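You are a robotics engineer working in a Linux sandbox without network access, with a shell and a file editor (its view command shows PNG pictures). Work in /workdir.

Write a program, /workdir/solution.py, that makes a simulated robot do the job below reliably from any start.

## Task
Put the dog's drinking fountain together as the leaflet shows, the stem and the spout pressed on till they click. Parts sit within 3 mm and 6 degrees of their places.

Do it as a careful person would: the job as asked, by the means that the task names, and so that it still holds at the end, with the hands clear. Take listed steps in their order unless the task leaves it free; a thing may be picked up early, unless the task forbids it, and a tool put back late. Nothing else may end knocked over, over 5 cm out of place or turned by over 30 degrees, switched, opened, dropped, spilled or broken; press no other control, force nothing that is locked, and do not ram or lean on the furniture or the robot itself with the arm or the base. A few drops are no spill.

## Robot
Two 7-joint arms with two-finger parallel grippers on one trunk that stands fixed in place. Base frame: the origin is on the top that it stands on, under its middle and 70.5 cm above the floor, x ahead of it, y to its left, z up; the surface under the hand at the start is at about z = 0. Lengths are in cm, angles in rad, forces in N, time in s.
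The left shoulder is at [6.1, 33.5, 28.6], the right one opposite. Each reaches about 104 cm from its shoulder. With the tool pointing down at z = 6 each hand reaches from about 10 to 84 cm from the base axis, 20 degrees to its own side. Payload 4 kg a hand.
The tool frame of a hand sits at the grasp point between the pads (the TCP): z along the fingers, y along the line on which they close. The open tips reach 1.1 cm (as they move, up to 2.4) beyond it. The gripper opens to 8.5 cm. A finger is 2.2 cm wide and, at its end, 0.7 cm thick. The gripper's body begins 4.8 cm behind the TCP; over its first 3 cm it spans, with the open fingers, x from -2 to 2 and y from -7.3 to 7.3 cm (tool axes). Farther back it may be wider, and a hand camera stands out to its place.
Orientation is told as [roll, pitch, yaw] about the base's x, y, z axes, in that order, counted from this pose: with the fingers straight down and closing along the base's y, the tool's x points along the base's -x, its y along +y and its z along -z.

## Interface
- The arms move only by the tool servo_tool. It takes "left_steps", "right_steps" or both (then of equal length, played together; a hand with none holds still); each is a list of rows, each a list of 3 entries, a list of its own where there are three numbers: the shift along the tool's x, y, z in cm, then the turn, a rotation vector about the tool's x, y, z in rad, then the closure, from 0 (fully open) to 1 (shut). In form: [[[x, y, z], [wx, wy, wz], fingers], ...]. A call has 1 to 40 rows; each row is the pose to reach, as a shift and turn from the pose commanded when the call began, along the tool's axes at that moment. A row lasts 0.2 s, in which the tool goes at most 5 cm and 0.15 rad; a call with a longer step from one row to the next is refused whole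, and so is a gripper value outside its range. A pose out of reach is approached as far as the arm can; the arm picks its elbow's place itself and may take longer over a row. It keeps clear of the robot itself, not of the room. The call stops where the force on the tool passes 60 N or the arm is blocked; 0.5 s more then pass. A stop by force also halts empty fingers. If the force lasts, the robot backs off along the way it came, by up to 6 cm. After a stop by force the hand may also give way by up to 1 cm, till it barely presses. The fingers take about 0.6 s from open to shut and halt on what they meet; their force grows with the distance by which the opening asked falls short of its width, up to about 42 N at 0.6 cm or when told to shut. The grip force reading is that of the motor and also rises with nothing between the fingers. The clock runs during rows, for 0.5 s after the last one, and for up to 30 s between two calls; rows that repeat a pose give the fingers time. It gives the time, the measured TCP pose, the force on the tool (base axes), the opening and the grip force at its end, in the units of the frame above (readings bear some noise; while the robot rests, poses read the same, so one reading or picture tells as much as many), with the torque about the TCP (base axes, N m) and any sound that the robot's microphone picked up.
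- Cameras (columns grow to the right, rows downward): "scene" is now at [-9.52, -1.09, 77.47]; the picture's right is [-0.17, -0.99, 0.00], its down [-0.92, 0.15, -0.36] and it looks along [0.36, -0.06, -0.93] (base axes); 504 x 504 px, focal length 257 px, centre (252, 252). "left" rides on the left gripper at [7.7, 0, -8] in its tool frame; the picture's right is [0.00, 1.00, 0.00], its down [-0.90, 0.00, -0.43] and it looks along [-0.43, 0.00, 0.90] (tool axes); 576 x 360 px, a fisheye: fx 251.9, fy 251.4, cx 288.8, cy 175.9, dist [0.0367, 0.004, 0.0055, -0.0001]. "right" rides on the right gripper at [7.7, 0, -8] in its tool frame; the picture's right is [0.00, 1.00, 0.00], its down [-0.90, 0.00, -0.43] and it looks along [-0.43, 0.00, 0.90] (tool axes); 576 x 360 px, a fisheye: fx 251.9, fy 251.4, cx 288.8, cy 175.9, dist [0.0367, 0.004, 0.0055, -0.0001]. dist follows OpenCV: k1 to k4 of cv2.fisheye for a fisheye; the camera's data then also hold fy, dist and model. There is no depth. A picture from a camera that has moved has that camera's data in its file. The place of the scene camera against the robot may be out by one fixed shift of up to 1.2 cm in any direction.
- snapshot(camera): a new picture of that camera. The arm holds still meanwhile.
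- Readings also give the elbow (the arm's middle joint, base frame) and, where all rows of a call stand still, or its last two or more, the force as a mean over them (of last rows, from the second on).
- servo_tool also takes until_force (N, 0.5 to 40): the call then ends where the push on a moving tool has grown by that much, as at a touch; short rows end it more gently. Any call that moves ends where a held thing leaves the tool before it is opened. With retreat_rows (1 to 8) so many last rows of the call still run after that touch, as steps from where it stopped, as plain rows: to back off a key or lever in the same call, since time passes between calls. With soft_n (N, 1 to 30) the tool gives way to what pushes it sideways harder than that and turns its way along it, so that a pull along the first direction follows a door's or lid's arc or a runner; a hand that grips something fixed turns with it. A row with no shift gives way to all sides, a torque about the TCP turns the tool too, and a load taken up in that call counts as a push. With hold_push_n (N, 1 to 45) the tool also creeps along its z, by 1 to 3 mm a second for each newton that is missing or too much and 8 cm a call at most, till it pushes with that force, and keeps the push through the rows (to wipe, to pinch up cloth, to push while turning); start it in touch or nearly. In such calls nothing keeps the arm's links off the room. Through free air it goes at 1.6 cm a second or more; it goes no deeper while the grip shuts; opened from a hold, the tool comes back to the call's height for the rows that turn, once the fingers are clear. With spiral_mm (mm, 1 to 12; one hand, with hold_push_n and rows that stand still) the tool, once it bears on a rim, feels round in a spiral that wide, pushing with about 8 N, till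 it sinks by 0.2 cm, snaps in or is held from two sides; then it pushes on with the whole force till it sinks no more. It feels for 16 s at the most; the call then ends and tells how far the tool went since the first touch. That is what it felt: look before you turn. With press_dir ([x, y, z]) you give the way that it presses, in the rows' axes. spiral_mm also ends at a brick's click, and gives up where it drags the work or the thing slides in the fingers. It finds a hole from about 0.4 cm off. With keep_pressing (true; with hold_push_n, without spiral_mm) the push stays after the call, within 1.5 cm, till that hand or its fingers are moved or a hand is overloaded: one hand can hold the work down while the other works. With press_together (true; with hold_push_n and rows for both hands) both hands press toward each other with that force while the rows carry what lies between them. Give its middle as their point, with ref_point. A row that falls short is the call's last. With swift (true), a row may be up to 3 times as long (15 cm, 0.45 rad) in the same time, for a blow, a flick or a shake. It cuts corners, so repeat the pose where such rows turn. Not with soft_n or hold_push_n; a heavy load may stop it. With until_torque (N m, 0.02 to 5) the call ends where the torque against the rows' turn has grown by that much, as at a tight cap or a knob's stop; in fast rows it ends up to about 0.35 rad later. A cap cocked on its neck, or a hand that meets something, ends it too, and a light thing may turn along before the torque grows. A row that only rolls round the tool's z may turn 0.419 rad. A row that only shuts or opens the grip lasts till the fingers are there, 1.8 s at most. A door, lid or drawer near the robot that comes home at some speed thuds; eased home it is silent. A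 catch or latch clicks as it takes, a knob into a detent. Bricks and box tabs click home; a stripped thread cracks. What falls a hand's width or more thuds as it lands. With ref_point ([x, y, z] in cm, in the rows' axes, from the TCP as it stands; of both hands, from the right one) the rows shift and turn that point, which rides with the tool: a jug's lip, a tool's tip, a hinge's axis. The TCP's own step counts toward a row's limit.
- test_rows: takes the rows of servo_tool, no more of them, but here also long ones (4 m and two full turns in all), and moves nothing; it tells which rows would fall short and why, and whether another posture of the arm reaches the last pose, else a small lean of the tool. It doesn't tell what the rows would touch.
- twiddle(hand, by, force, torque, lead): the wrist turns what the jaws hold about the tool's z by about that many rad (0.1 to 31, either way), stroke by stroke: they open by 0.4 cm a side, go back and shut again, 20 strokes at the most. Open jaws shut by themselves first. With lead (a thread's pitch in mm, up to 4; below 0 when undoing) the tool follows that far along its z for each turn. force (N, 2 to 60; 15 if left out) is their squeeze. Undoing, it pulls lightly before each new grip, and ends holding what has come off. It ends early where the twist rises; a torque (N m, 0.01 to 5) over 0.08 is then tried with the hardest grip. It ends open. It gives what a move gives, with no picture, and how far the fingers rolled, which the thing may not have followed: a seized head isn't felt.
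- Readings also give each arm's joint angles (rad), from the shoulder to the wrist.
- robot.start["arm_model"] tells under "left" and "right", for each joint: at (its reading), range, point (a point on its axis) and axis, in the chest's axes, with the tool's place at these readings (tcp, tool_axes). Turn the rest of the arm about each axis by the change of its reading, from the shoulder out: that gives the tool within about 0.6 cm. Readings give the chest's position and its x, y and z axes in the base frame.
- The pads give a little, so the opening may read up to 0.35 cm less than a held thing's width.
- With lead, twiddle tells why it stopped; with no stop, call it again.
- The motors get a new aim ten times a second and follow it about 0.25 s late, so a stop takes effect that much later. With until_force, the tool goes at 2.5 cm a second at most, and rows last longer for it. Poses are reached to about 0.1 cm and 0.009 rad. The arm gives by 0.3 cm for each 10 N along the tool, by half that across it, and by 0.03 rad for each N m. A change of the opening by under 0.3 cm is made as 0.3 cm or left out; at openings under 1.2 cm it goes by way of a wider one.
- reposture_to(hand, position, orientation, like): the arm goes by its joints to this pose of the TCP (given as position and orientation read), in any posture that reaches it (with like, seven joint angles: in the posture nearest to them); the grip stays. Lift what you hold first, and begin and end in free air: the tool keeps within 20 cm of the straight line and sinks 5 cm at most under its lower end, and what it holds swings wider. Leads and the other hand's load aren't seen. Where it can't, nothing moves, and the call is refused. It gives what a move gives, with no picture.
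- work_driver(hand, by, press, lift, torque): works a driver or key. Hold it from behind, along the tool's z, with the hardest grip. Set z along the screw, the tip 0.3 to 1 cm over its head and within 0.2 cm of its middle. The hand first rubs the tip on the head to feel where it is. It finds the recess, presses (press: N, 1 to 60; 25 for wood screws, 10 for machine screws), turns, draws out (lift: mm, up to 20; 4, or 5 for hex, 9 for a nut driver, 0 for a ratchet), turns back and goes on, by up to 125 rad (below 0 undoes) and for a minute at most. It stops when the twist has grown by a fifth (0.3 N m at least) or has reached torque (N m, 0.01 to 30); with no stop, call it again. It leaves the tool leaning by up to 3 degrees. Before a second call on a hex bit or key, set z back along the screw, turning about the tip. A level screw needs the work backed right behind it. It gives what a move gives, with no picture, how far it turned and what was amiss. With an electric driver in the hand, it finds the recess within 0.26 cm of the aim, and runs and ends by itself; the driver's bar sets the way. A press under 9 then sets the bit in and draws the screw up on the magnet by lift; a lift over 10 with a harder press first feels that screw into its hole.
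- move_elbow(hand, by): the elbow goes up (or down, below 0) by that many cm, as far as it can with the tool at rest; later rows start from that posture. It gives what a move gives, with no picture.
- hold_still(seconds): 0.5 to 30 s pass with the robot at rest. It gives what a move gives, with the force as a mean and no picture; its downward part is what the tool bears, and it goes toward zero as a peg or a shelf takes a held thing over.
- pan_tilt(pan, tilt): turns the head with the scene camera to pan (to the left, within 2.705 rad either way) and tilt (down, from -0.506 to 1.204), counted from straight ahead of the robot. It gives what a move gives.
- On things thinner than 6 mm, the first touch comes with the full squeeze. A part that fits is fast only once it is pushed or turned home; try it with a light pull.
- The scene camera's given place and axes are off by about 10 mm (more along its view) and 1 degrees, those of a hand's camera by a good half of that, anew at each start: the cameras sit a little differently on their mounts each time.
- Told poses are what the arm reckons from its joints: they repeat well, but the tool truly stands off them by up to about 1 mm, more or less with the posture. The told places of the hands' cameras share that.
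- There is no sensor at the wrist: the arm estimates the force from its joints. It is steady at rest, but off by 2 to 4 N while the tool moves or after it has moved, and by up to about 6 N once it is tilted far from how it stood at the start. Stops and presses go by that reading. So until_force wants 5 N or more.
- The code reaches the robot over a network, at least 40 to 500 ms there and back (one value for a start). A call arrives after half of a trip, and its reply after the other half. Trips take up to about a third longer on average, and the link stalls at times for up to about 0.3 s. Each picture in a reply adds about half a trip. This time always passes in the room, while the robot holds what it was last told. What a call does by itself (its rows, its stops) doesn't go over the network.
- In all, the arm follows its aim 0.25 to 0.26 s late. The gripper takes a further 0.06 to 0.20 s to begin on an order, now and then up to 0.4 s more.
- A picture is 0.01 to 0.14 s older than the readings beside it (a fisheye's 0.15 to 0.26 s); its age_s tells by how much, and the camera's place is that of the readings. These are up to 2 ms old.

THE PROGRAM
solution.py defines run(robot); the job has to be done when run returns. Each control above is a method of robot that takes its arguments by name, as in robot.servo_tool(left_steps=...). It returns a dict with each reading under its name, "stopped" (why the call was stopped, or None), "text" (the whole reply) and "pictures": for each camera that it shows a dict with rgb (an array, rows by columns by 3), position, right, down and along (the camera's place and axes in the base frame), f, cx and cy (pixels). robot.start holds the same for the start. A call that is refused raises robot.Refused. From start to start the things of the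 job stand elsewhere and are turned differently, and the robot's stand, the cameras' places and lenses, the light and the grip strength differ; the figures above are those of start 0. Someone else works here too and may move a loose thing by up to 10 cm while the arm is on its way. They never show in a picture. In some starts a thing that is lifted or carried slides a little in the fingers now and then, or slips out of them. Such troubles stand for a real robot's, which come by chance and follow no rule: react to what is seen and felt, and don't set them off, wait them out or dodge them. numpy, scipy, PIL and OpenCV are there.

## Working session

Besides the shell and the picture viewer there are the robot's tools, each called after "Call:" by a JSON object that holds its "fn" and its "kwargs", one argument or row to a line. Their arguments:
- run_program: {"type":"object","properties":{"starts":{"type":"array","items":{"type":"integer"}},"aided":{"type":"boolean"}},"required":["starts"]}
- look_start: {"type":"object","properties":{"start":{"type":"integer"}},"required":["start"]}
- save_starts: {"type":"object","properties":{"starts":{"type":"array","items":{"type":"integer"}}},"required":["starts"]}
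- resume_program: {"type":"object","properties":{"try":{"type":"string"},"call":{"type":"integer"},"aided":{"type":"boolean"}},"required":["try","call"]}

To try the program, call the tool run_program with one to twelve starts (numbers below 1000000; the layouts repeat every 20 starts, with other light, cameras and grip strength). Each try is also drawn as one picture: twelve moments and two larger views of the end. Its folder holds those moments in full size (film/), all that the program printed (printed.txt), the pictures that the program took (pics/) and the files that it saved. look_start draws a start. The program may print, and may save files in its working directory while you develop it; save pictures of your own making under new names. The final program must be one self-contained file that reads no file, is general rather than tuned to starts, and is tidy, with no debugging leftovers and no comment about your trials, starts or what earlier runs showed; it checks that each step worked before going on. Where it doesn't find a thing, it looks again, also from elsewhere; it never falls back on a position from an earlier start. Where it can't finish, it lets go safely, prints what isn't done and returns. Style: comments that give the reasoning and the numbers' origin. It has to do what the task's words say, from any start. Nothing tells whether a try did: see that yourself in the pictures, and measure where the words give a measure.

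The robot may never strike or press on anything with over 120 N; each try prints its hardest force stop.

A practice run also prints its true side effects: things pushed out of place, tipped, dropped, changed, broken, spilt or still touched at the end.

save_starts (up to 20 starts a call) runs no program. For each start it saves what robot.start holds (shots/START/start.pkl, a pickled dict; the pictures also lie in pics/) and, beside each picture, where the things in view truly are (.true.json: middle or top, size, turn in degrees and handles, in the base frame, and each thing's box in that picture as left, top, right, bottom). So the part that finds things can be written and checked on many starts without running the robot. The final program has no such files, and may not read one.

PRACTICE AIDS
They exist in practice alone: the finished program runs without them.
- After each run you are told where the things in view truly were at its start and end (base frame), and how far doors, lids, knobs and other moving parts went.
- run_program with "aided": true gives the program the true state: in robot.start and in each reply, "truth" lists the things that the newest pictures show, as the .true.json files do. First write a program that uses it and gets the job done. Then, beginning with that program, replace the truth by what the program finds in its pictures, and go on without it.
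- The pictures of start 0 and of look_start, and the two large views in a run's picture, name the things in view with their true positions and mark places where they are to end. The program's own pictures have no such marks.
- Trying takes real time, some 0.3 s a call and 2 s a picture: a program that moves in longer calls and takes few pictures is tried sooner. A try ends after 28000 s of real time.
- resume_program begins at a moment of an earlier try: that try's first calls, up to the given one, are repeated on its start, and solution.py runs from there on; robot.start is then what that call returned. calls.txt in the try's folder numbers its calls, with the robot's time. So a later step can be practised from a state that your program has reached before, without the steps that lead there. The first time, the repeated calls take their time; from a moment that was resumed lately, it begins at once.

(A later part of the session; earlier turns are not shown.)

```bash
cd /workdir && ls && wc -l src/*.py && cat src/head.py src/a_geometry.py
```

```text
build.sh
corr_left.npy
corr_right.npy
dev.py
geo1.py
geo2.py
geo3.py
geo4.py
geo5.py
geo6.py
geo7.py
held.py
lib0.py
lib1.py
mont.py
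pics
rp.py
runs
shots
sm.sh
solution.py
src
src_v1
start0
t1.py
t2.py
t3.py
t4.py
t5.py
t6.py
t7.py
t8.py
t9.py
v
vis0.py
  214 src/a_geometry.py
  186 src/b_vision.py
  152 src/c_arm.py
  418 src/d_job.py
    7 src/head.py
   52 src/z_dev.py
 1029 total
from dataclasses import dataclass

import cv2
import numpy as np
from scipy import ndimage
from scipy.spatial.transform import Rotation

# ---------------------------------------------------------------- poses

UP = np.array([0.0, 0.0, 1.0])
FINGERS_DOWN = np.diag([-1.0, 1.0, -1.0])


def pose(position, axes=None):
    """A 4x4 pose."""
    T = np.eye(4)
    T[:3, 3] = position
    if axes is not None:
        T[:3, :3] = axes
    return T


def apply(T, points):
    return points @ T[:3, :3].T + T[:3, 3]


def turn(vector):
    return Rotation.from_rotvec(vector).as_matrix()


def standing(xy, z, yaw=0.0):
    """The pose of an upright part whose foot is at height z."""
    return pose([xy[0], xy[1], z], turn(yaw * UP))


def nudged(T, x):
    """T shifted by x[:3] and turned by x[3:] about its own origin, both in the outer axes."""
    return pose(T[:3, 3] + x[:3], turn(x[3:6]) @ T[:3, :3])


def shifted(T, by):
    return pose(T[:3, 3] + by, T[:3, :3])


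def raised(T, by):
    return shifted(T, UP * by)


def tool_axes(yaw, lean=0.0):
    """Fingers down, the wrist leaning by `lean` toward the direction `yaw`, away from the camera."""
    return turn(yaw * UP) @ turn([0.0, lean, 0.0]) @ FINGERS_DOWN


def yaw_of(T):
    return np.arctan2(T[1, 0], T[0, 0])


def hand_yaw(tool):
    """The yaw of tool_axes, read from the jaws' line, which stays level however the hand leans."""
    return np.arctan2(-tool[0, 1], tool[1, 1])


def tilt_of(T):
    return np.arccos(np.clip(T[2, 2], -1, 1))


def wrap(angle, period=2 * np.pi):
    return (angle + period / 2) % period - period / 2


def heading(yaw):
    return np.array([np.cos(yaw), np.sin(yaw), 0.0])


def apart(a, b):
    """The level distance between two poses."""
    return np.linalg.norm(a[:2, 3] - b[:2, 3])


def tip_reach(opening):
    """How far the fingertips stand beyond the TCP: 1.1 cm open, 2.4 cm shut, on a 5.7 cm link."""
    return 1.1 + 0.96 * (np.sqrt(5.7 ** 2 - (opening / 2 - 0.55) ** 2) - 4.32)


# ---------------------------------------------------------------- shapes

# A cue weighs red, green and blue so that it is higher inside an edge than outside it.
# ANY takes a colour step of either sign: bare steel and shading have no fixed one.
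LIGHT, DARK = (0.5, 0.0, 0.5), (-0.33, -0.33, -0.33)
BLUE, TEAL, ANY = (0.0, -1.5, 1.5), (-1.0, 1.0, 0.0), (0.0, 0.0, 0.0)


class Shape:
    """A part's edges and solids, in cm from the middle of its foot, z along its axis.

    tubes: (x, inner radius, outer radius, z from, z to), the solids that hide what is behind them
    boxes: (low corner, high corner), likewise
    rims:  (x, radius, z, +1 for a top or -1 for a bottom, cue), used where they are the outline
    marks: (x, radius, z, +1 or -1, cue), circles on a face, used wherever that face shows
    walls: (radius, z from, z to, cue), the two straight sides of a cylinder's outline
    lines: (from, to, outward, cue), straight edges
    """

    def __init__(self, tubes=(), boxes=(), rims=(), marks=(), walls=(), lines=()):
        self.tubes, self.boxes, self.walls = tubes, boxes, walls
        self.circles = [(True, *c) for c in rims] + [(False, *c) for c in marks]
        self.lines = lines

    def edges(self, eye):
        """Rows of point, tangent, outward direction and cue, for a camera at `eye`."""
        rows = []

        def add(*columns):
            rows.append(np.hstack(np.broadcast_arrays(*map(np.atleast_2d, columns))))

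        for outline, x, radius, z, face, cue in self.circles:
            angle = np.linspace(0, 2 * np.pi, int(20 + 14 * radius), endpoint=False)
            radial = np.column_stack([np.cos(angle), np.sin(angle), 0 * angle])
            points = radial * radius + [x, 0, z]
            face_shows = face * (eye[2] - z) > 0
            wall_shows = ((eye - points) * radial).sum(1) > 0
            keep = wall_shows != face_shows if outline else np.full(len(angle), face_shows)
            add(points[keep], np.cross(UP, radial[keep]), radial[keep] + outline * face * UP, cue)
        for radius, z0, z1, cue in self.walls:
            away = np.hypot(eye[0], eye[1])
            if away > 1.5 * radius:
                for side in (-1, 1):
                    radial = heading(np.arctan2(eye[1], eye[0]) + side * np.arccos(radius / away))
                    heights = np.arange(z0 + 0.15, z1, 0.3)[:, None]
                    add(radial * radius + heights * UP, UP, radial, cue)
        for a, b, outward, cue in self.lines:
            a, b = np.array(a, float), np.array(b, float)
            count = max(3, int(np.linalg.norm(b - a) / 0.25))
            add(a + (b - a) * ((np.arange(count) + 0.5) / count)[:, None], b - a, outward, cue)
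        return np.vstack(rows)

    def hides(self, points, eye, grow):
        """Which points have a solid, grown by `grow`, between them and the eye."""
        way = eye - points
        way = np.where(abs(way) < 1e-9, 1e-9, way)
        hidden = np.zeros(len(points), bool)
        for x, inner, outer, z0, z1 in self.tubes:
            ends = np.sort((np.array([z0 - grow, z1 + grow]) - points[:, 2:]) / way[:, 2:], axis=1)
            ends = np.clip(ends, 0, 1)
            flat, step = points[:, :2] - [x, 0], way[:, :2]
            closest = np.clip(-(flat * step).sum(1) / (step * step).sum(1), ends[:, 0], ends[:, 1])
            radii = [np.linalg.norm(flat + step * t[:, None], axis=1) for t in (closest, *ends.T)]
            hidden |= ((ends[:, 0] < ends[:, 1]) & (radii[0] < outer + grow)
                       & (np.maximum(radii[1], radii[2]) > inner - grow))
        for low, high in self.boxes:
            a, b = (np.array(low) - grow - points) / way, (np.array(high) + grow - points) / way
            hidden |= np.maximum(np.minimum(a, b).max(1), 0) < np.minimum(np.maximum(a, b).min(1), 1)
        return hidden


def mirrored(lines):
    """The straight edges of one quarter, repeated in all four."""
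    flips = [np.array([x, y, 1]) for x in (1, -1) for y in (1, -1)]
    return [(a * f, b * f, outward * f, cue) for a, b, outward, cue in lines for f in flips]


# All sizes were measured on the parts, by fitting circles to hand-camera pictures from many sides.
BASIN = Shape(tubes=[(0, 9.5, 9.8, 0, 6.9)], rims=[(0, 9.87, 6.97, 1, TEAL)])
SEAT = Shape(marks=[(0, 2.59, 1.25, 1, LIGHT)])
LEDGES = Shape(lines=mirrored([
    ((7.1, 0, 5.2), (7.1, 1.5, 5.2), (-1, 0, 0), ANY),
    ((8.4, 0, 5.2), (8.4, 1.5, 5.2), (1, 0, 0), LIGHT),
    ((7.2, 2.1, 6.55), (8.8, 2.1, 6.55), (0, 1, 1), LIGHT),
    ((7.2, 1.6, 5.2), (8.3, 1.6, 5.2), (0, 1, 0), ANY),
    ((7.1, 2.1, 2.0), (7.1, 2.1, 6.3), (0, 1, 0), ANY)]))
PUMP = Shape(
    tubes=[(0, 0, 2.0, 0, 3.2), (0, 0, 0.53, 3.2, 4.6)],
    rims=[(0, 2.0, 3.2, 1, DARK), (0, 2.0, 0.05, -1, DARK)],
    marks=[(0, 0.53, 4.52, 1, ANY)],
    walls=[(2.0, 0, 3.2, DARK)])
SLEEVE = Shape(
    tubes=[(0, 2.1, 2.9, 0, 2.4)],
    rims=[(0, 2.88, 2.37, 1, BLUE), (0, 2.88, 0.05, -1, BLUE)],
    marks=[(0, 2.09, 2.24, 1, DARK)],
    walls=[(2.9, 0, 2.4, BLUE)])
STEM = Shape(
    tubes=[(0, 0, 0.92, 0, 8.4), (0, 0, 1.15, 0, 0.6)],
    rims=[(0, 0.92, 8.38, 1, LIGHT), (0, 1.16, 0.1, -1, LIGHT)],
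    marks=[(0, 0.59, 8.48, 1, DARK)],
    walls=[(0.92, 1.0, 8.2, LIGHT)])
CUP_X = 4.2
HOLDER = Shape(
    tubes=[(0, 0.99, 1.57, 0, 3.0)] + [(x, 0, 2.6, 0, 1.3) for x in (CUP_X, -CUP_X)],
    boxes=[((-8.6, -1.5, 0), (-6.5, 1.5, 0.8)), ((6.5, -1.5, 0), (8.6, 1.5, 0.8))],
    rims=[(x, 2.61, z, face, LIGHT) for x in (CUP_X, -CUP_X) for z, face in ((1.32, 1), (0.04, -1))],
    marks=[(0, 0.99, 2.96, 1, DARK), (0, 1.58, 2.96, 1, LIGHT)],
    lines=mirrored([((6.7, 1.5, 0.8), (8.5, 1.5, 0.8), (0, 1, 0), LIGHT),
                    ((8.6, 0, 0.8), (8.6, 1.4, 0.8), (1, 0, 0), LIGHT)]))
FILTER = Shape(
    tubes=[(0, 0, 2.1, 0, 2.2)],
    rims=[(0, 2.1, 2.1, 1, DARK), (0, 2.1, 0.1, -1, DARK)],
    marks=[(0, r + d, 2.25, 1, cue) for r in (0.85, 1.68) for d, cue in ((0.07, LIGHT), (-0.07, DARK))],
    walls=[(2.1, 0, 2.2, DARK)])
DISH = Shape(
    tubes=[(0, 0.97, 1.6, 0, 2.6), (0, 1.6, 6.0, 0, 0.3), (0, 6.0, 7.4, 0.6, 1.1)],
    marks=[(0, 0.97, 2.58, 1, DARK), (0, 1.6, 2.56, 1, ANY), (0, 5.96, 0.29, 1, ANY), (0, 7.5, 1.2, 1, ANY)])
SPOUT = Shape(
    tubes=[(0, 0, 1.5, 0, 1.6), (0, 0, 2.2, 1.6, 2.35)],
    rims=[(0, 2.19, 2.32, 1, BLUE), (0, 2.2, 1.62, -1, BLUE), (0, 1.52, 0.1, -1, BLUE)],
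    marks=[(0, 0.27, 3.1, 1, DARK)])


def gripper(opening):
    """The hand in the tool frame: boxes for pads, links and palm, and the pads' light side strips."""
    y, tip = opening / 2, tip_reach(opening)
    top, end = tip - 3.78, tip - 0.35
    boxes, lines = [((-2.2, -4, -12), (2.2, 4, -5))], []
    for s in (1, -1):
        for x, y0, y1, z0, z1 in ((1.1, y, y + 1.4, tip - 4.1, tip - 0.3), (2.0, 0.6 * y, 7.5, -12, tip - 4.1)):
            boxes.append(((-x, min(s * y0, s * y1), z0), (x, max(s * y0, s * y1), z1)))
        near, far = s * (y + 0.125), s * (y + 0.645)
        lines += [((1.1, near, top + 0.1), (1.1, near, end - 0.2), (0, -s, 0), LIGHT),
                  ((1.1, far, top + 0.1), (1.1, far, end - 1.4), (0, s, 0), LIGHT),
                  ((1.1, near + s * 0.1, top), (1.1, far - s * 0.1, top), (0, 0, -1), LIGHT),
                  ((1.1, near + s * 0.1, end), (1.1, far - s * 0.1, end), (0, 0, 1), ANY)]
    return Shape(boxes=boxes), Shape(lines=lines)
```

```bash
cd /workdir && cat src/b_vision.py
```

```text
# ---------------------------------------------------------------- seeing

# The hand camera's told place in the tool frame; its true place is `mount`, found at each start.
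TOLD_MOUNT = pose([7.7, 0.0, -8.0], np.array([[0, -0.9024, -0.431], [1, 0, 0], [0, -0.431, 0.9024]]))
EDGE_STEP = 0.035   # a colour step of this share of the brightness counts as an edge; grain gives a third of it
FEW_POINTS = 25     # fewer edge points than this fit nearly anything


class View:
    """One picture of a hand's fisheye camera."""

    def __init__(self, picture, mount, opening):
        axes = np.column_stack([picture["right"], picture["down"], picture["along"]])
        told = pose(picture["position"], Rotation.from_matrix(axes).as_matrix())
        self.tool = told @ np.linalg.inv(TOLD_MOUNT)
        self.mount = mount
        self.hand, self.strips = gripper(opening)
        self.focal = np.array([picture["f"], picture["fy"]])
        self.centre = np.array([picture["cx"], picture["cy"]])
        self.lens = np.array([*picture["dist"][::-1], 1.0])
        self.rgb = np.asarray(picture["rgb"], np.float32)
        self.sharp = cv2.GaussianBlur(self.rgb, (0, 0), 0.6)
        self.soft = cv2.GaussianBlur(self.rgb, (0, 0), 1.2)

    @property
    def camera(self):
        return self.tool @ self.mount

    def pixels(self, points):
        """Pixels of points that are given in the camera's frame."""
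        off_axis = np.hypot(points[..., 0], points[..., 1]) + 1e-9
        angle = np.arctan2(off_axis, points[..., 2])
        scale = angle * np.polyval(self.lens, angle * angle) / off_axis
        return points[..., :2] * scale[..., None] * self.focal + self.centre

    def project(self, points):
        return self.pixels(apply(np.linalg.inv(self.camera), points))

    def covers(self, pixels):
        """Inside the frame and the lens's circle of light (290 px), with room for an edge search."""
        size = np.array(self.rgb.shape[1::-1])
        return (((pixels > 5) & (pixels < size - 6)).all(-1)
                & (np.linalg.norm(pixels - self.centre, axis=-1) < 275))

    def in_sight(self, points, others=()):
        """Which points (base frame) are in the picture and not behind the hand or the others."""
        seen = self.covers(self.project(points))
        for shape, T in ((self.hand, self.tool), *others):
            inverse = np.linalg.inv(T)
            seen &= ~shape.hides(apply(inverse, points), apply(inverse, self.camera[:3, 3]), 0.1)
        return seen

    def edges(self, shape, T, others=()):
        """The edge rows of a shape at pose T that should show."""
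        eye = apply(np.linalg.inv(T), self.camera[:3, 3])
        rows = shape.edges(eye)
        if shape is self.strips:
            return rows
        return rows[~shape.hides(rows[:, :3], eye, -0.12) & self.in_sight(apply(T, rows[:, :3]), others)]

    def trace(self, rows, poses):
        """Pixels and outward normals of edge rows, for one pose or a stack of poses."""
        M = np.linalg.inv(self.camera) @ poses
        turned = [rows[:, i:i + 3] @ np.swapaxes(M[..., :3, :3], -1, -2) for i in (0, 3, 6)]
        points = turned[0] + M[..., None, :3, 3]
        pixels = self.pixels(points)
        along, outward = (self.pixels(points + 0.01 * d) - pixels for d in turned[1:])
        normal = along[..., ::-1] * [1, -1] / (np.linalg.norm(along, axis=-1, keepdims=True) + 1e-12)
        return pixels, normal * np.sign((normal * outward).sum(-1, keepdims=True))

    @staticmethod
    def sample(image, pixels):
        return cv2.remap(image, pixels.astype(np.float32), None, cv2.INTER_LINEAR, borderMode=cv2.BORDER_REPLICATE)

    def contrast(self, image, pixels, normals, cues):
        """The step of the cue across each pixel, as a share of the brightness there."""
        inner, outer = self.sample(image, pixels - normals), self.sample(image, pixels + normals)
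        step = inner - outer
        step = np.where(cues.any(-1), (step * cues).sum(-1), 0.58 * np.linalg.norm(step, axis=-1))
        return step, step / ((inner + outer).mean(-1) / 2 + 40)

    def snap_to_edges(self, rows, T, window):
        """The strongest fitting edge within `window` px of each row: its pixel, the normal, and if there is one."""
        pixels, normals = self.trace(rows, T)
        # The shapes are good to half a millimetre, which is more than a pixel from close by.
        window *= max(1, 22 / np.linalg.norm(T[:3, 3] - self.camera[:3, 3]))
        offsets = 0.5 * np.arange(-round(2 * window) - 1, round(2 * window) + 2)
        track = pixels[:, None] + normals[:, None] * offsets[:, None]
        step, share = self.contrast(self.sharp, track, normals[:, None], rows[:, None, 9:])
        before, here, after = step[:, :-2], step[:, 1:-1], step[:, 2:]
        peak = (here >= before) & (here > after) & (share[:, 1:-1] > EDGE_STEP)
        best = np.argmax(peak * here * np.exp(-(offsets[1:-1] / window) ** 2), axis=1)
        at = np.arange(len(rows)), best
        fraction = 0.5 * (before[at] - after[at]) / np.minimum(before[at] - 2 * here[at] + after[at], -1e-6)
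        offset = offsets[1:-1][best] + 0.5 * np.clip(fraction, -1, 1)
        return pixels + normals * offset[:, None], normals, peak[at]

    def best_of(self, shape, poses, others=()):
        """Of a stack of nearby poses, the one whose edges lie best on the picture's, and its score."""
        rows = self.edges(shape, poses[len(poses) // 2], others)
        if len(rows) < FEW_POINTS:
            return poses[len(poses) // 2], 0.0
        rows = rows[::1 + len(rows) // 60]
        _, share = self.contrast(self.soft, *self.trace(rows, poses), rows[:, 9:])
        scores = np.tanh(share / (3 * EDGE_STEP)).mean(1)
        return poses[np.argmax(scores)], scores.max()

    def support(self, shape, T, others=()):
        """The share of a shape's showing edge points that have an edge within a pixel or so."""
        rows = self.edges(shape, T, others)
        return self.snap_to_edges(rows, T, 1.0)[2].mean() if len(rows) >= FEW_POINTS else 0.0


def second(pair):
    return pair[1]


def adjust(sightings, spread, windows=(4, 3, 2, 1.5)):
    """Robust least squares on edges, from x = 0 with the prior standard deviations `spread`.

    sightings(x) lists (view, shape, pose, others); it may also set the views' mounts from x.
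    """
    spread = np.asarray(spread, float)
    x, free = np.zeros(len(spread)), np.flatnonzero(spread)
    for window in windows:
        matches = []
        for view, shape, T, others in sightings(x):
            rows = view.edges(shape, T, others)
            if len(rows):
                pixels, normals, found = view.snap_to_edges(rows, T, window)
                matches.append((rows[found, :3], pixels[found], normals[found]))
            else:
                matches.append((np.zeros((0, 3)), np.zeros((0, 2)), np.zeros((0, 2))))

        def misfit(y):
            return np.concatenate([((view.project(apply(T, points)) - pixels) * normals).sum(1)
                                   for (view, _, T, _), (points, pixels, normals) in zip(sightings(y), matches)])

        for _ in range(3):
            error = misfit(x)
            slopes = np.column_stack([(misfit(x + 1e-4 * np.eye(len(x))[i]) - error) / 1e-4 for i in free])
            # Neighbouring edge points err alike, so each counts as if it were good to 1 px only.
            weights = 1 / (1 + (error / (0.3 * window)) ** 2)
            prior = 1 / spread[free] ** 2
            x[free] -= np.linalg.solve(slopes.T @ (slopes * weights[:, None]) + np.diag(prior),
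                                       slopes.T @ (weights * error) + prior * x[free])
    return x


def grid(T, first, second, reach, step):
    """Poses on a square grid round T, along two directions."""
    count = int(np.ceil(reach / step))
    a, b = np.mgrid[-count:count + 1, -count:count + 1].reshape(2, -1, 1) * step
    poses = np.tile(T, (len(a), 1, 1))
    poses[:, :3, 3] += a * first + b * second
    return poses


def slide(view, shape, guess, reach, others=()):
    """The best pose within `reach` of the guess on its level, in steps of 2.5 px, and its score."""
    step = np.linalg.norm(guess[:3, 3] - view.camera[:3, 3]) / 100
    return view.best_of(shape, grid(guess, *np.eye(3)[:2], reach, step), others)


def fit(view, shape, guess, spread, reach=0.0, others=()):
    """A shape's pose near `guess` and its support: a level search within `reach`, then least squares."""
    if reach:
        guess, _ = slide(view, shape, guess, reach, others)
    T = nudged(guess, adjust(lambda x: [(view, shape, nudged(guess, x), others)], spread))
    return T, view.support(shape, T, others)


def search(view, shape, rests, spread, others=(), within=21):
    """Fits of a shape, in any of its resting poses, anywhere under the camera; the best first.

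    The outline changes with the direction of view, so the ground is searched tile by tile.
    """
    tiles = [T[:3, 3] for T in grid(np.eye(4), *np.eye(3)[:2], within, 7) if np.linalg.norm(T[:3, 3]) < within + 2]
    below = view.camera[:3, 3] * [1, 1, 0]
    rough = [max((slide(view, shape, shifted(rest, below + tile), 3.5, others) for rest in rests), key=second)
             for tile in tiles]
    starts = []
    for T, _ in sorted(rough, key=second, reverse=True):
        if len(starts) < 5 and all(apart(T, other) > 1 for other in starts):
            starts.append(T)
    return sorted((fit(view, shape, T, spread, others=others) for T in starts), key=second, reverse=True)
```

```bash
cd /workdir && cat src/c_arm.py src/z_dev.py build.sh sm.sh
```

```text
# ---------------------------------------------------------------- moving

OPEN = 8.53
SAFE_TIPS = 16.5   # fingertips pass over the finished fountain, 14.4 cm tall, at this height


class Trouble(Exception):
    """A step didn't work; it may be tried again."""


class Arm:
    """One arm with its gripper and camera.

    Poses are in the base frame, shifted so that this arm's camera sees the table at z = 0.
    """

    def __init__(self, robot, side):
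        self.robot, self.side = robot, side
        self.out = 1 if side == "left" else -1   # the sign of y on its own side
        self.shoulder = np.array([6.1, 33.5 * self.out, 28.6])
        self.mount = TOLD_MOUNT
        self.height_shift = 0.0
        self.reading_shift = np.zeros(3)
        self.snapped = False
        self.read(robot.start)
        self.closure = float(np.clip(1 - self.opening / OPEN, 0, 1))

    def read(self, reply):
        axes = Rotation.from_euler("xyz", reply[self.side + "_orientation"]).as_matrix() @ FINGERS_DOWN
        self.told = pose(reply[self.side + "_position"], axes)
        self.opening = reply[self.side + "_width"]
        self.force = np.array(reply[self.side + "_force"])
        self.elbow = np.array(reply[self.side + "_elbow"])
        self.stopped = reply["stopped"]
        self.snapped |= any(line.startswith("heard") and ("snap" in line or "click" in line)
                            for line in reply["text"].splitlines())

    @property
    def tool(self):
        return shifted(self.told, self.reading_shift + UP * self.height_shift)

    def look(self):
        view = View(self.robot.snapshot(camera=self.side)["pictures"][self.side], self.mount, self.opening)
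        # The TCP reading and the camera's told place differ by a steady millimetre or so.
        self.reading_shift = view.tool[:3, 3] - self.told[:3, 3]
        view.tool = raised(view.tool, self.height_shift)
        return view

    def look_down(self, xy, height, axes):
        """A picture from straight over xy, with the TCP at this height."""
        goal = pose([*(xy - (axes @ TOLD_MOUNT[:3, 3])[:2]), height], axes)
        self.travel(goal, max(height, SAFE_TIPS + 2.5) if apart(goal, self.tool) > 12 else height, within=0.6)
        return self.look()

    def wait(self, seconds):
        self.read(self.robot.hold_still(seconds=seconds))

    def rows_through(self, poses):
        steps = np.linalg.inv(self.tool) @ np.array(poses)
        return [[step[:3, 3].tolist(), Rotation.from_matrix(step[:3, :3]).as_rotvec().tolist(), self.closure]
                for step in steps]

    def play(self, poses, **options):
        self.read(self.robot.servo_tool(**{self.side + "_steps": self.rows_through(poses)}, **options))

    @staticmethod
    def way(start, goal, step):
        """Poses along a straight line. The yaw never passes behind the robot, where the wrist's range ends."""
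        yaws = [hand_yaw(start), hand_yaw(goal)]
        rests = [turn(-yaw * UP) @ T[:3, :3] for yaw, T in zip(yaws, (start, goal))]
        lean = Rotation.from_matrix(rests[1] @ rests[0].T).as_rotvec()
        shift, swing = goal[:3, 3] - start[:3, 3], yaws[1] - yaws[0]
        count = int(max(np.linalg.norm(shift) / step, np.hypot(swing, np.linalg.norm(lean)) / 0.13)) + 1
        return [pose(start[:3, 3] + shift * t, turn((yaws[0] + swing * t) * UP) @ turn(lean * t) @ rests[0])
                for t in np.arange(1, count + 1) / count]

    def go(self, *goals, step=3.5, within=0.3):
        """Through free air to each goal in turn, and then closer if it ends more than `within` off."""
        for _ in range(3):
            poses = []
            for goal in goals:
                poses += self.way(poses[-1] if poses else self.tool, goal, step)
            poses.append(poses[-1])   # one row of rest, since pictures are a quarter second old
            for first in range(0, len(poses), 40):
                self.play(poses[first:first + 40])
                if self.stopped:
                    raise Trouble(f"the {self.side} arm {self.stopped}")
            goals = goals[-1:]
            miss = np.linalg.inv(self.tool) @ goals[0]
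            off, askew = np.linalg.norm(miss[:3, 3]), Rotation.from_matrix(miss[:3, :3]).magnitude()
            if off < within and askew < 0.012:
                return
        if off > 0.5 or askew > 0.05:
            raise Trouble(f"the {self.side} arm falls {off:.1f} cm short")

    def travel(self, goal, height, within=0.3):
        """Straight up until the TCP is at `height`, across, and straight down to the goal."""
        corners = [raised(T, height - T[2, 3]) for T in (self.tool, goal) if T[2, 3] < height - 0.3]
        self.go(*corners, goal, within=within)

    def rise(self, by):
        """Straight up, with no aim: after a touch the arm stands off the pose that it was told."""
        self.play(self.way(self.tool, raised(self.tool, by), 2.0))

    def feel_down(self, by, force, step=0.4):
        """Straight down by `by` cm, or until something pushes back. Tells whether something did."""
        self.play(self.way(self.tool, raised(self.tool, -by), max(step, by / 38)), until_force=force)
        return self.stopped is not None

    def press(self, force, seconds=1.4, **options):
        """Push straight down with this force, however the tool leans."""
        down = (-self.tool[2, :3]).tolist()
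        self.play([self.tool] * round(seconds / 0.2), hold_push_n=force, press_dir=down, **options)

    def set_opening(self, opening, now=True):
        self.closure = float(np.clip(1 - opening / OPEN, 0, 1))
        if now:
            self.play([self.tool] * 3)

    def unwind(self):
        """Into the posture with the elbow outward, in which the wrist's range covers the whole job."""
        self.rise(max(35 - self.tool[2, 3], 0))
        self.set_opening(OPEN, now=False)
        like = [-0.6, 0.6, -1.2, 1.6, 0.6, 1.6, 2.2]
        self.read(self.robot.reposture_to(hand=self.side, position=[36, 34 * self.out, 32],
                                          orientation=[0, 0, 0.3 * self.out], like=like))

    def park(self):
        """Up and out to its own side, where it leaves the basin to the other arm."""
        if self.out * self.tool[1, 3] < 28 or self.tool[2, 3] < 23:
            self.travel(pose([32, 36 * self.out, 25], tool_axes(0.3 * self.out, 0.2)), SAFE_TIPS + 2.5, within=1.0)

    def strain(self, T):
        """How far the elbow has to swing outward from its highest place for a pose; inf if out of reach.

        From the arm's model: the links are 42.1, 31.4 and 31 cm long, the elbow lets the wrist be
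        24.3 to 73.5 cm from the shoulder, the wrist bends by 2.04 rad, and the hand's roll ends
        0.09 rad before the camera faces the elbow. Each limit is given some margin here.
        """
        wrist = T[:3, 3] - 31 * T[:3, 2]
        span = np.linalg.norm(wrist - self.shoulder)
        if 25.6 < span < 71:
            axis = (wrist - self.shoulder) / span
            along = (42.1 ** 2 - 31.4 ** 2 + span ** 2) / (2 * span)
            top = UP - axis * axis[2]
            top *= np.sqrt(42.1 ** 2 - along ** 2) / np.linalg.norm(top)
            for swing in np.arange(0, 0.9, 0.1):
                elbow = self.shoulder + axis * along + turn(-self.out * swing * axis) @ top
                x, y, z = (elbow - wrist) @ T[:3, :3] / 31.4
                if np.arccos(-z) < 1.95 and (self.out * np.arctan2(y, x) - 0.25) % (2 * np.pi) < 4:
                    return swing
        return np.inf


# ======== dev wrapper
import pickle as _pk, traceback as _tb, time as _time
np.set_printoptions(precision=2,suppress=True,linewidth=200)
_TN={'pump':'fountain pump','foam sleeve':'foam sleeve','stem':'riser stem','filter holder':'filter holder','first filter':'carbon filter','second filter':'carbon filter','dish':'drinking dish','spout':'fountain spout'}
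class _Rec:
    def __init__(s,r):
        s.r=r; s.start=r.start; s.Refused=r.Refused; s.log=[('start',{},r.start)]; s.truth=[]; s.t=0; s.low=99
    def __getattr__(s,n):
        f=getattr(s.r,n)
        def g(**kw):
            rep=f(**kw); s.log.append((n,kw,rep)); s.t=rep.get('time',s.t)
            if n=='snapshot': s.truth=rep.get('truth') or []
            for h in ('left','right'):
                if h+'_elbow' in rep: s.low=min(s.low,rep[h+'_elbow'][2])
            if n=='reposture_to': print('   repost',s.t,kw['hand'],rep[kw['hand']+'_joint angles'],rep[kw['hand']+'_elbow'])
            ex=[l[:170] for l in rep['text'].split('\n') if not l.startswith(('left_','right_','time','chest','head','taken')) and 'joints allow' not in l and 'as much as was asked' not in l]
            if ex and n!='test_rows': print('   #%d t=%s'%(len(s.log)-1,s.t),ex)
            return rep
        return g
def _err(rec,part,T):
    c=apply(T,UP*part.height/2); L=[t for t in rec.truth if t['name']==_TN[part.name]]
    if not L: return ''
    t=min(L,key=lambda t:np.linalg.norm(c-t['centre']))
    return 'err %s tilt %.0f/%s'%(c-t['centre'],np.degrees(tilt_of(T)),t.get('tilt'))+(' yaw %.1f'%wrap(np.degrees(yaw_of(T))-t['yaw'],180) if part.shape is HOLDER and 'yaw' in t else '')
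def _note(self,kind,part,*a):
    rec=self.left.robot; n='  .%d %s %s'%(len(rec.log)-1,kind,part.name if part else '')
    if kind=='calib':
        arm,views,b=a; d=np.linalg.inv(TOLD_MOUNT)@views[0].mount
        print(n,arm.side,d[:3,3],(Rotation.from_matrix(d[:3,:3]).as_rotvec()*1000).round(),None if b is None else b[:3,3],[t['centre'] for t in rec.truth if t['name']=='fountain basin'])
    elif kind=='basin':
        view,T,s=a; L=[t for t in rec.truth if t['name']=='fountain basin']
        print(n,'%.2f'%s,T[:3,3],*(('err',T[:2,3]-L[0]['centre'][:2],'yaw %.1f'%wrap(np.degrees(yaw_of(T))-L[0]['yaw'],180)) if L else ()))
    elif kind=='down':
        arm,held,short=a; print(n,'short %.2f'%short,'F',arm.force,'at',(arm.tool@held)[:3,3],'lean %.2f'%np.arccos(-arm.tool[2,2]))
    else:
        view,T,s=a
        if T is None: print(n,None); return
        print(n,'%.2f'%s,(np.linalg.inv(view.tool)@T if 'grip' in kind else T)[:3,3],_err(rec,part,T))
Job.note=_note
_run=run
def run(robot):
    import sys,contextlib,io
    rec=_Rec(robot); t0=_time.process_time(); buf=io.StringIO()
    with contextlib.redirect_stdout(sys.stdout if 'REPLAY' in globals() else buf):
        try: _run(rec)
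        except Exception: _tb.print_exc(file=sys.stdout)
        print('lowest elbow',rec.low,'cpu %.0f'%(_time.process_time()-t0),'t',rec.t)
    if 'REPLAY' in globals(): return
    _pk.dump(rec.log,open('log.pkl','wb')); open('dev.txt','w').write(buf.getvalue())
    print('\n'.join([l[:160] for l in buf.getvalue().split('\n') if l and not l.startswith(' ')][-12:]))
#!/bin/bash
cd /workdir
python3 - "$@" <<'PY'
import sys
parts=[open('src/'+f).read().strip('\n') for f in ('head.py','a_geometry.py','b_vision.py','c_arm.py','d_job.py')]
s='\n\n\n'.join(parts)+'\n'
if len(sys.argv)>1 and sys.argv[1]=='dev': s+=open('src/z_dev.py').read()
open('solution.py','w').write(s)
PY
#!/bin/bash
# short summary of runs
for d in $(ls -d runs/$1*); do echo "== $d"; grep -v "^  \.[0-9]* \|repost\|pressed\|heard: snap" $d/dev.txt | cut -c1-190 | head -${2:-14}; done
```

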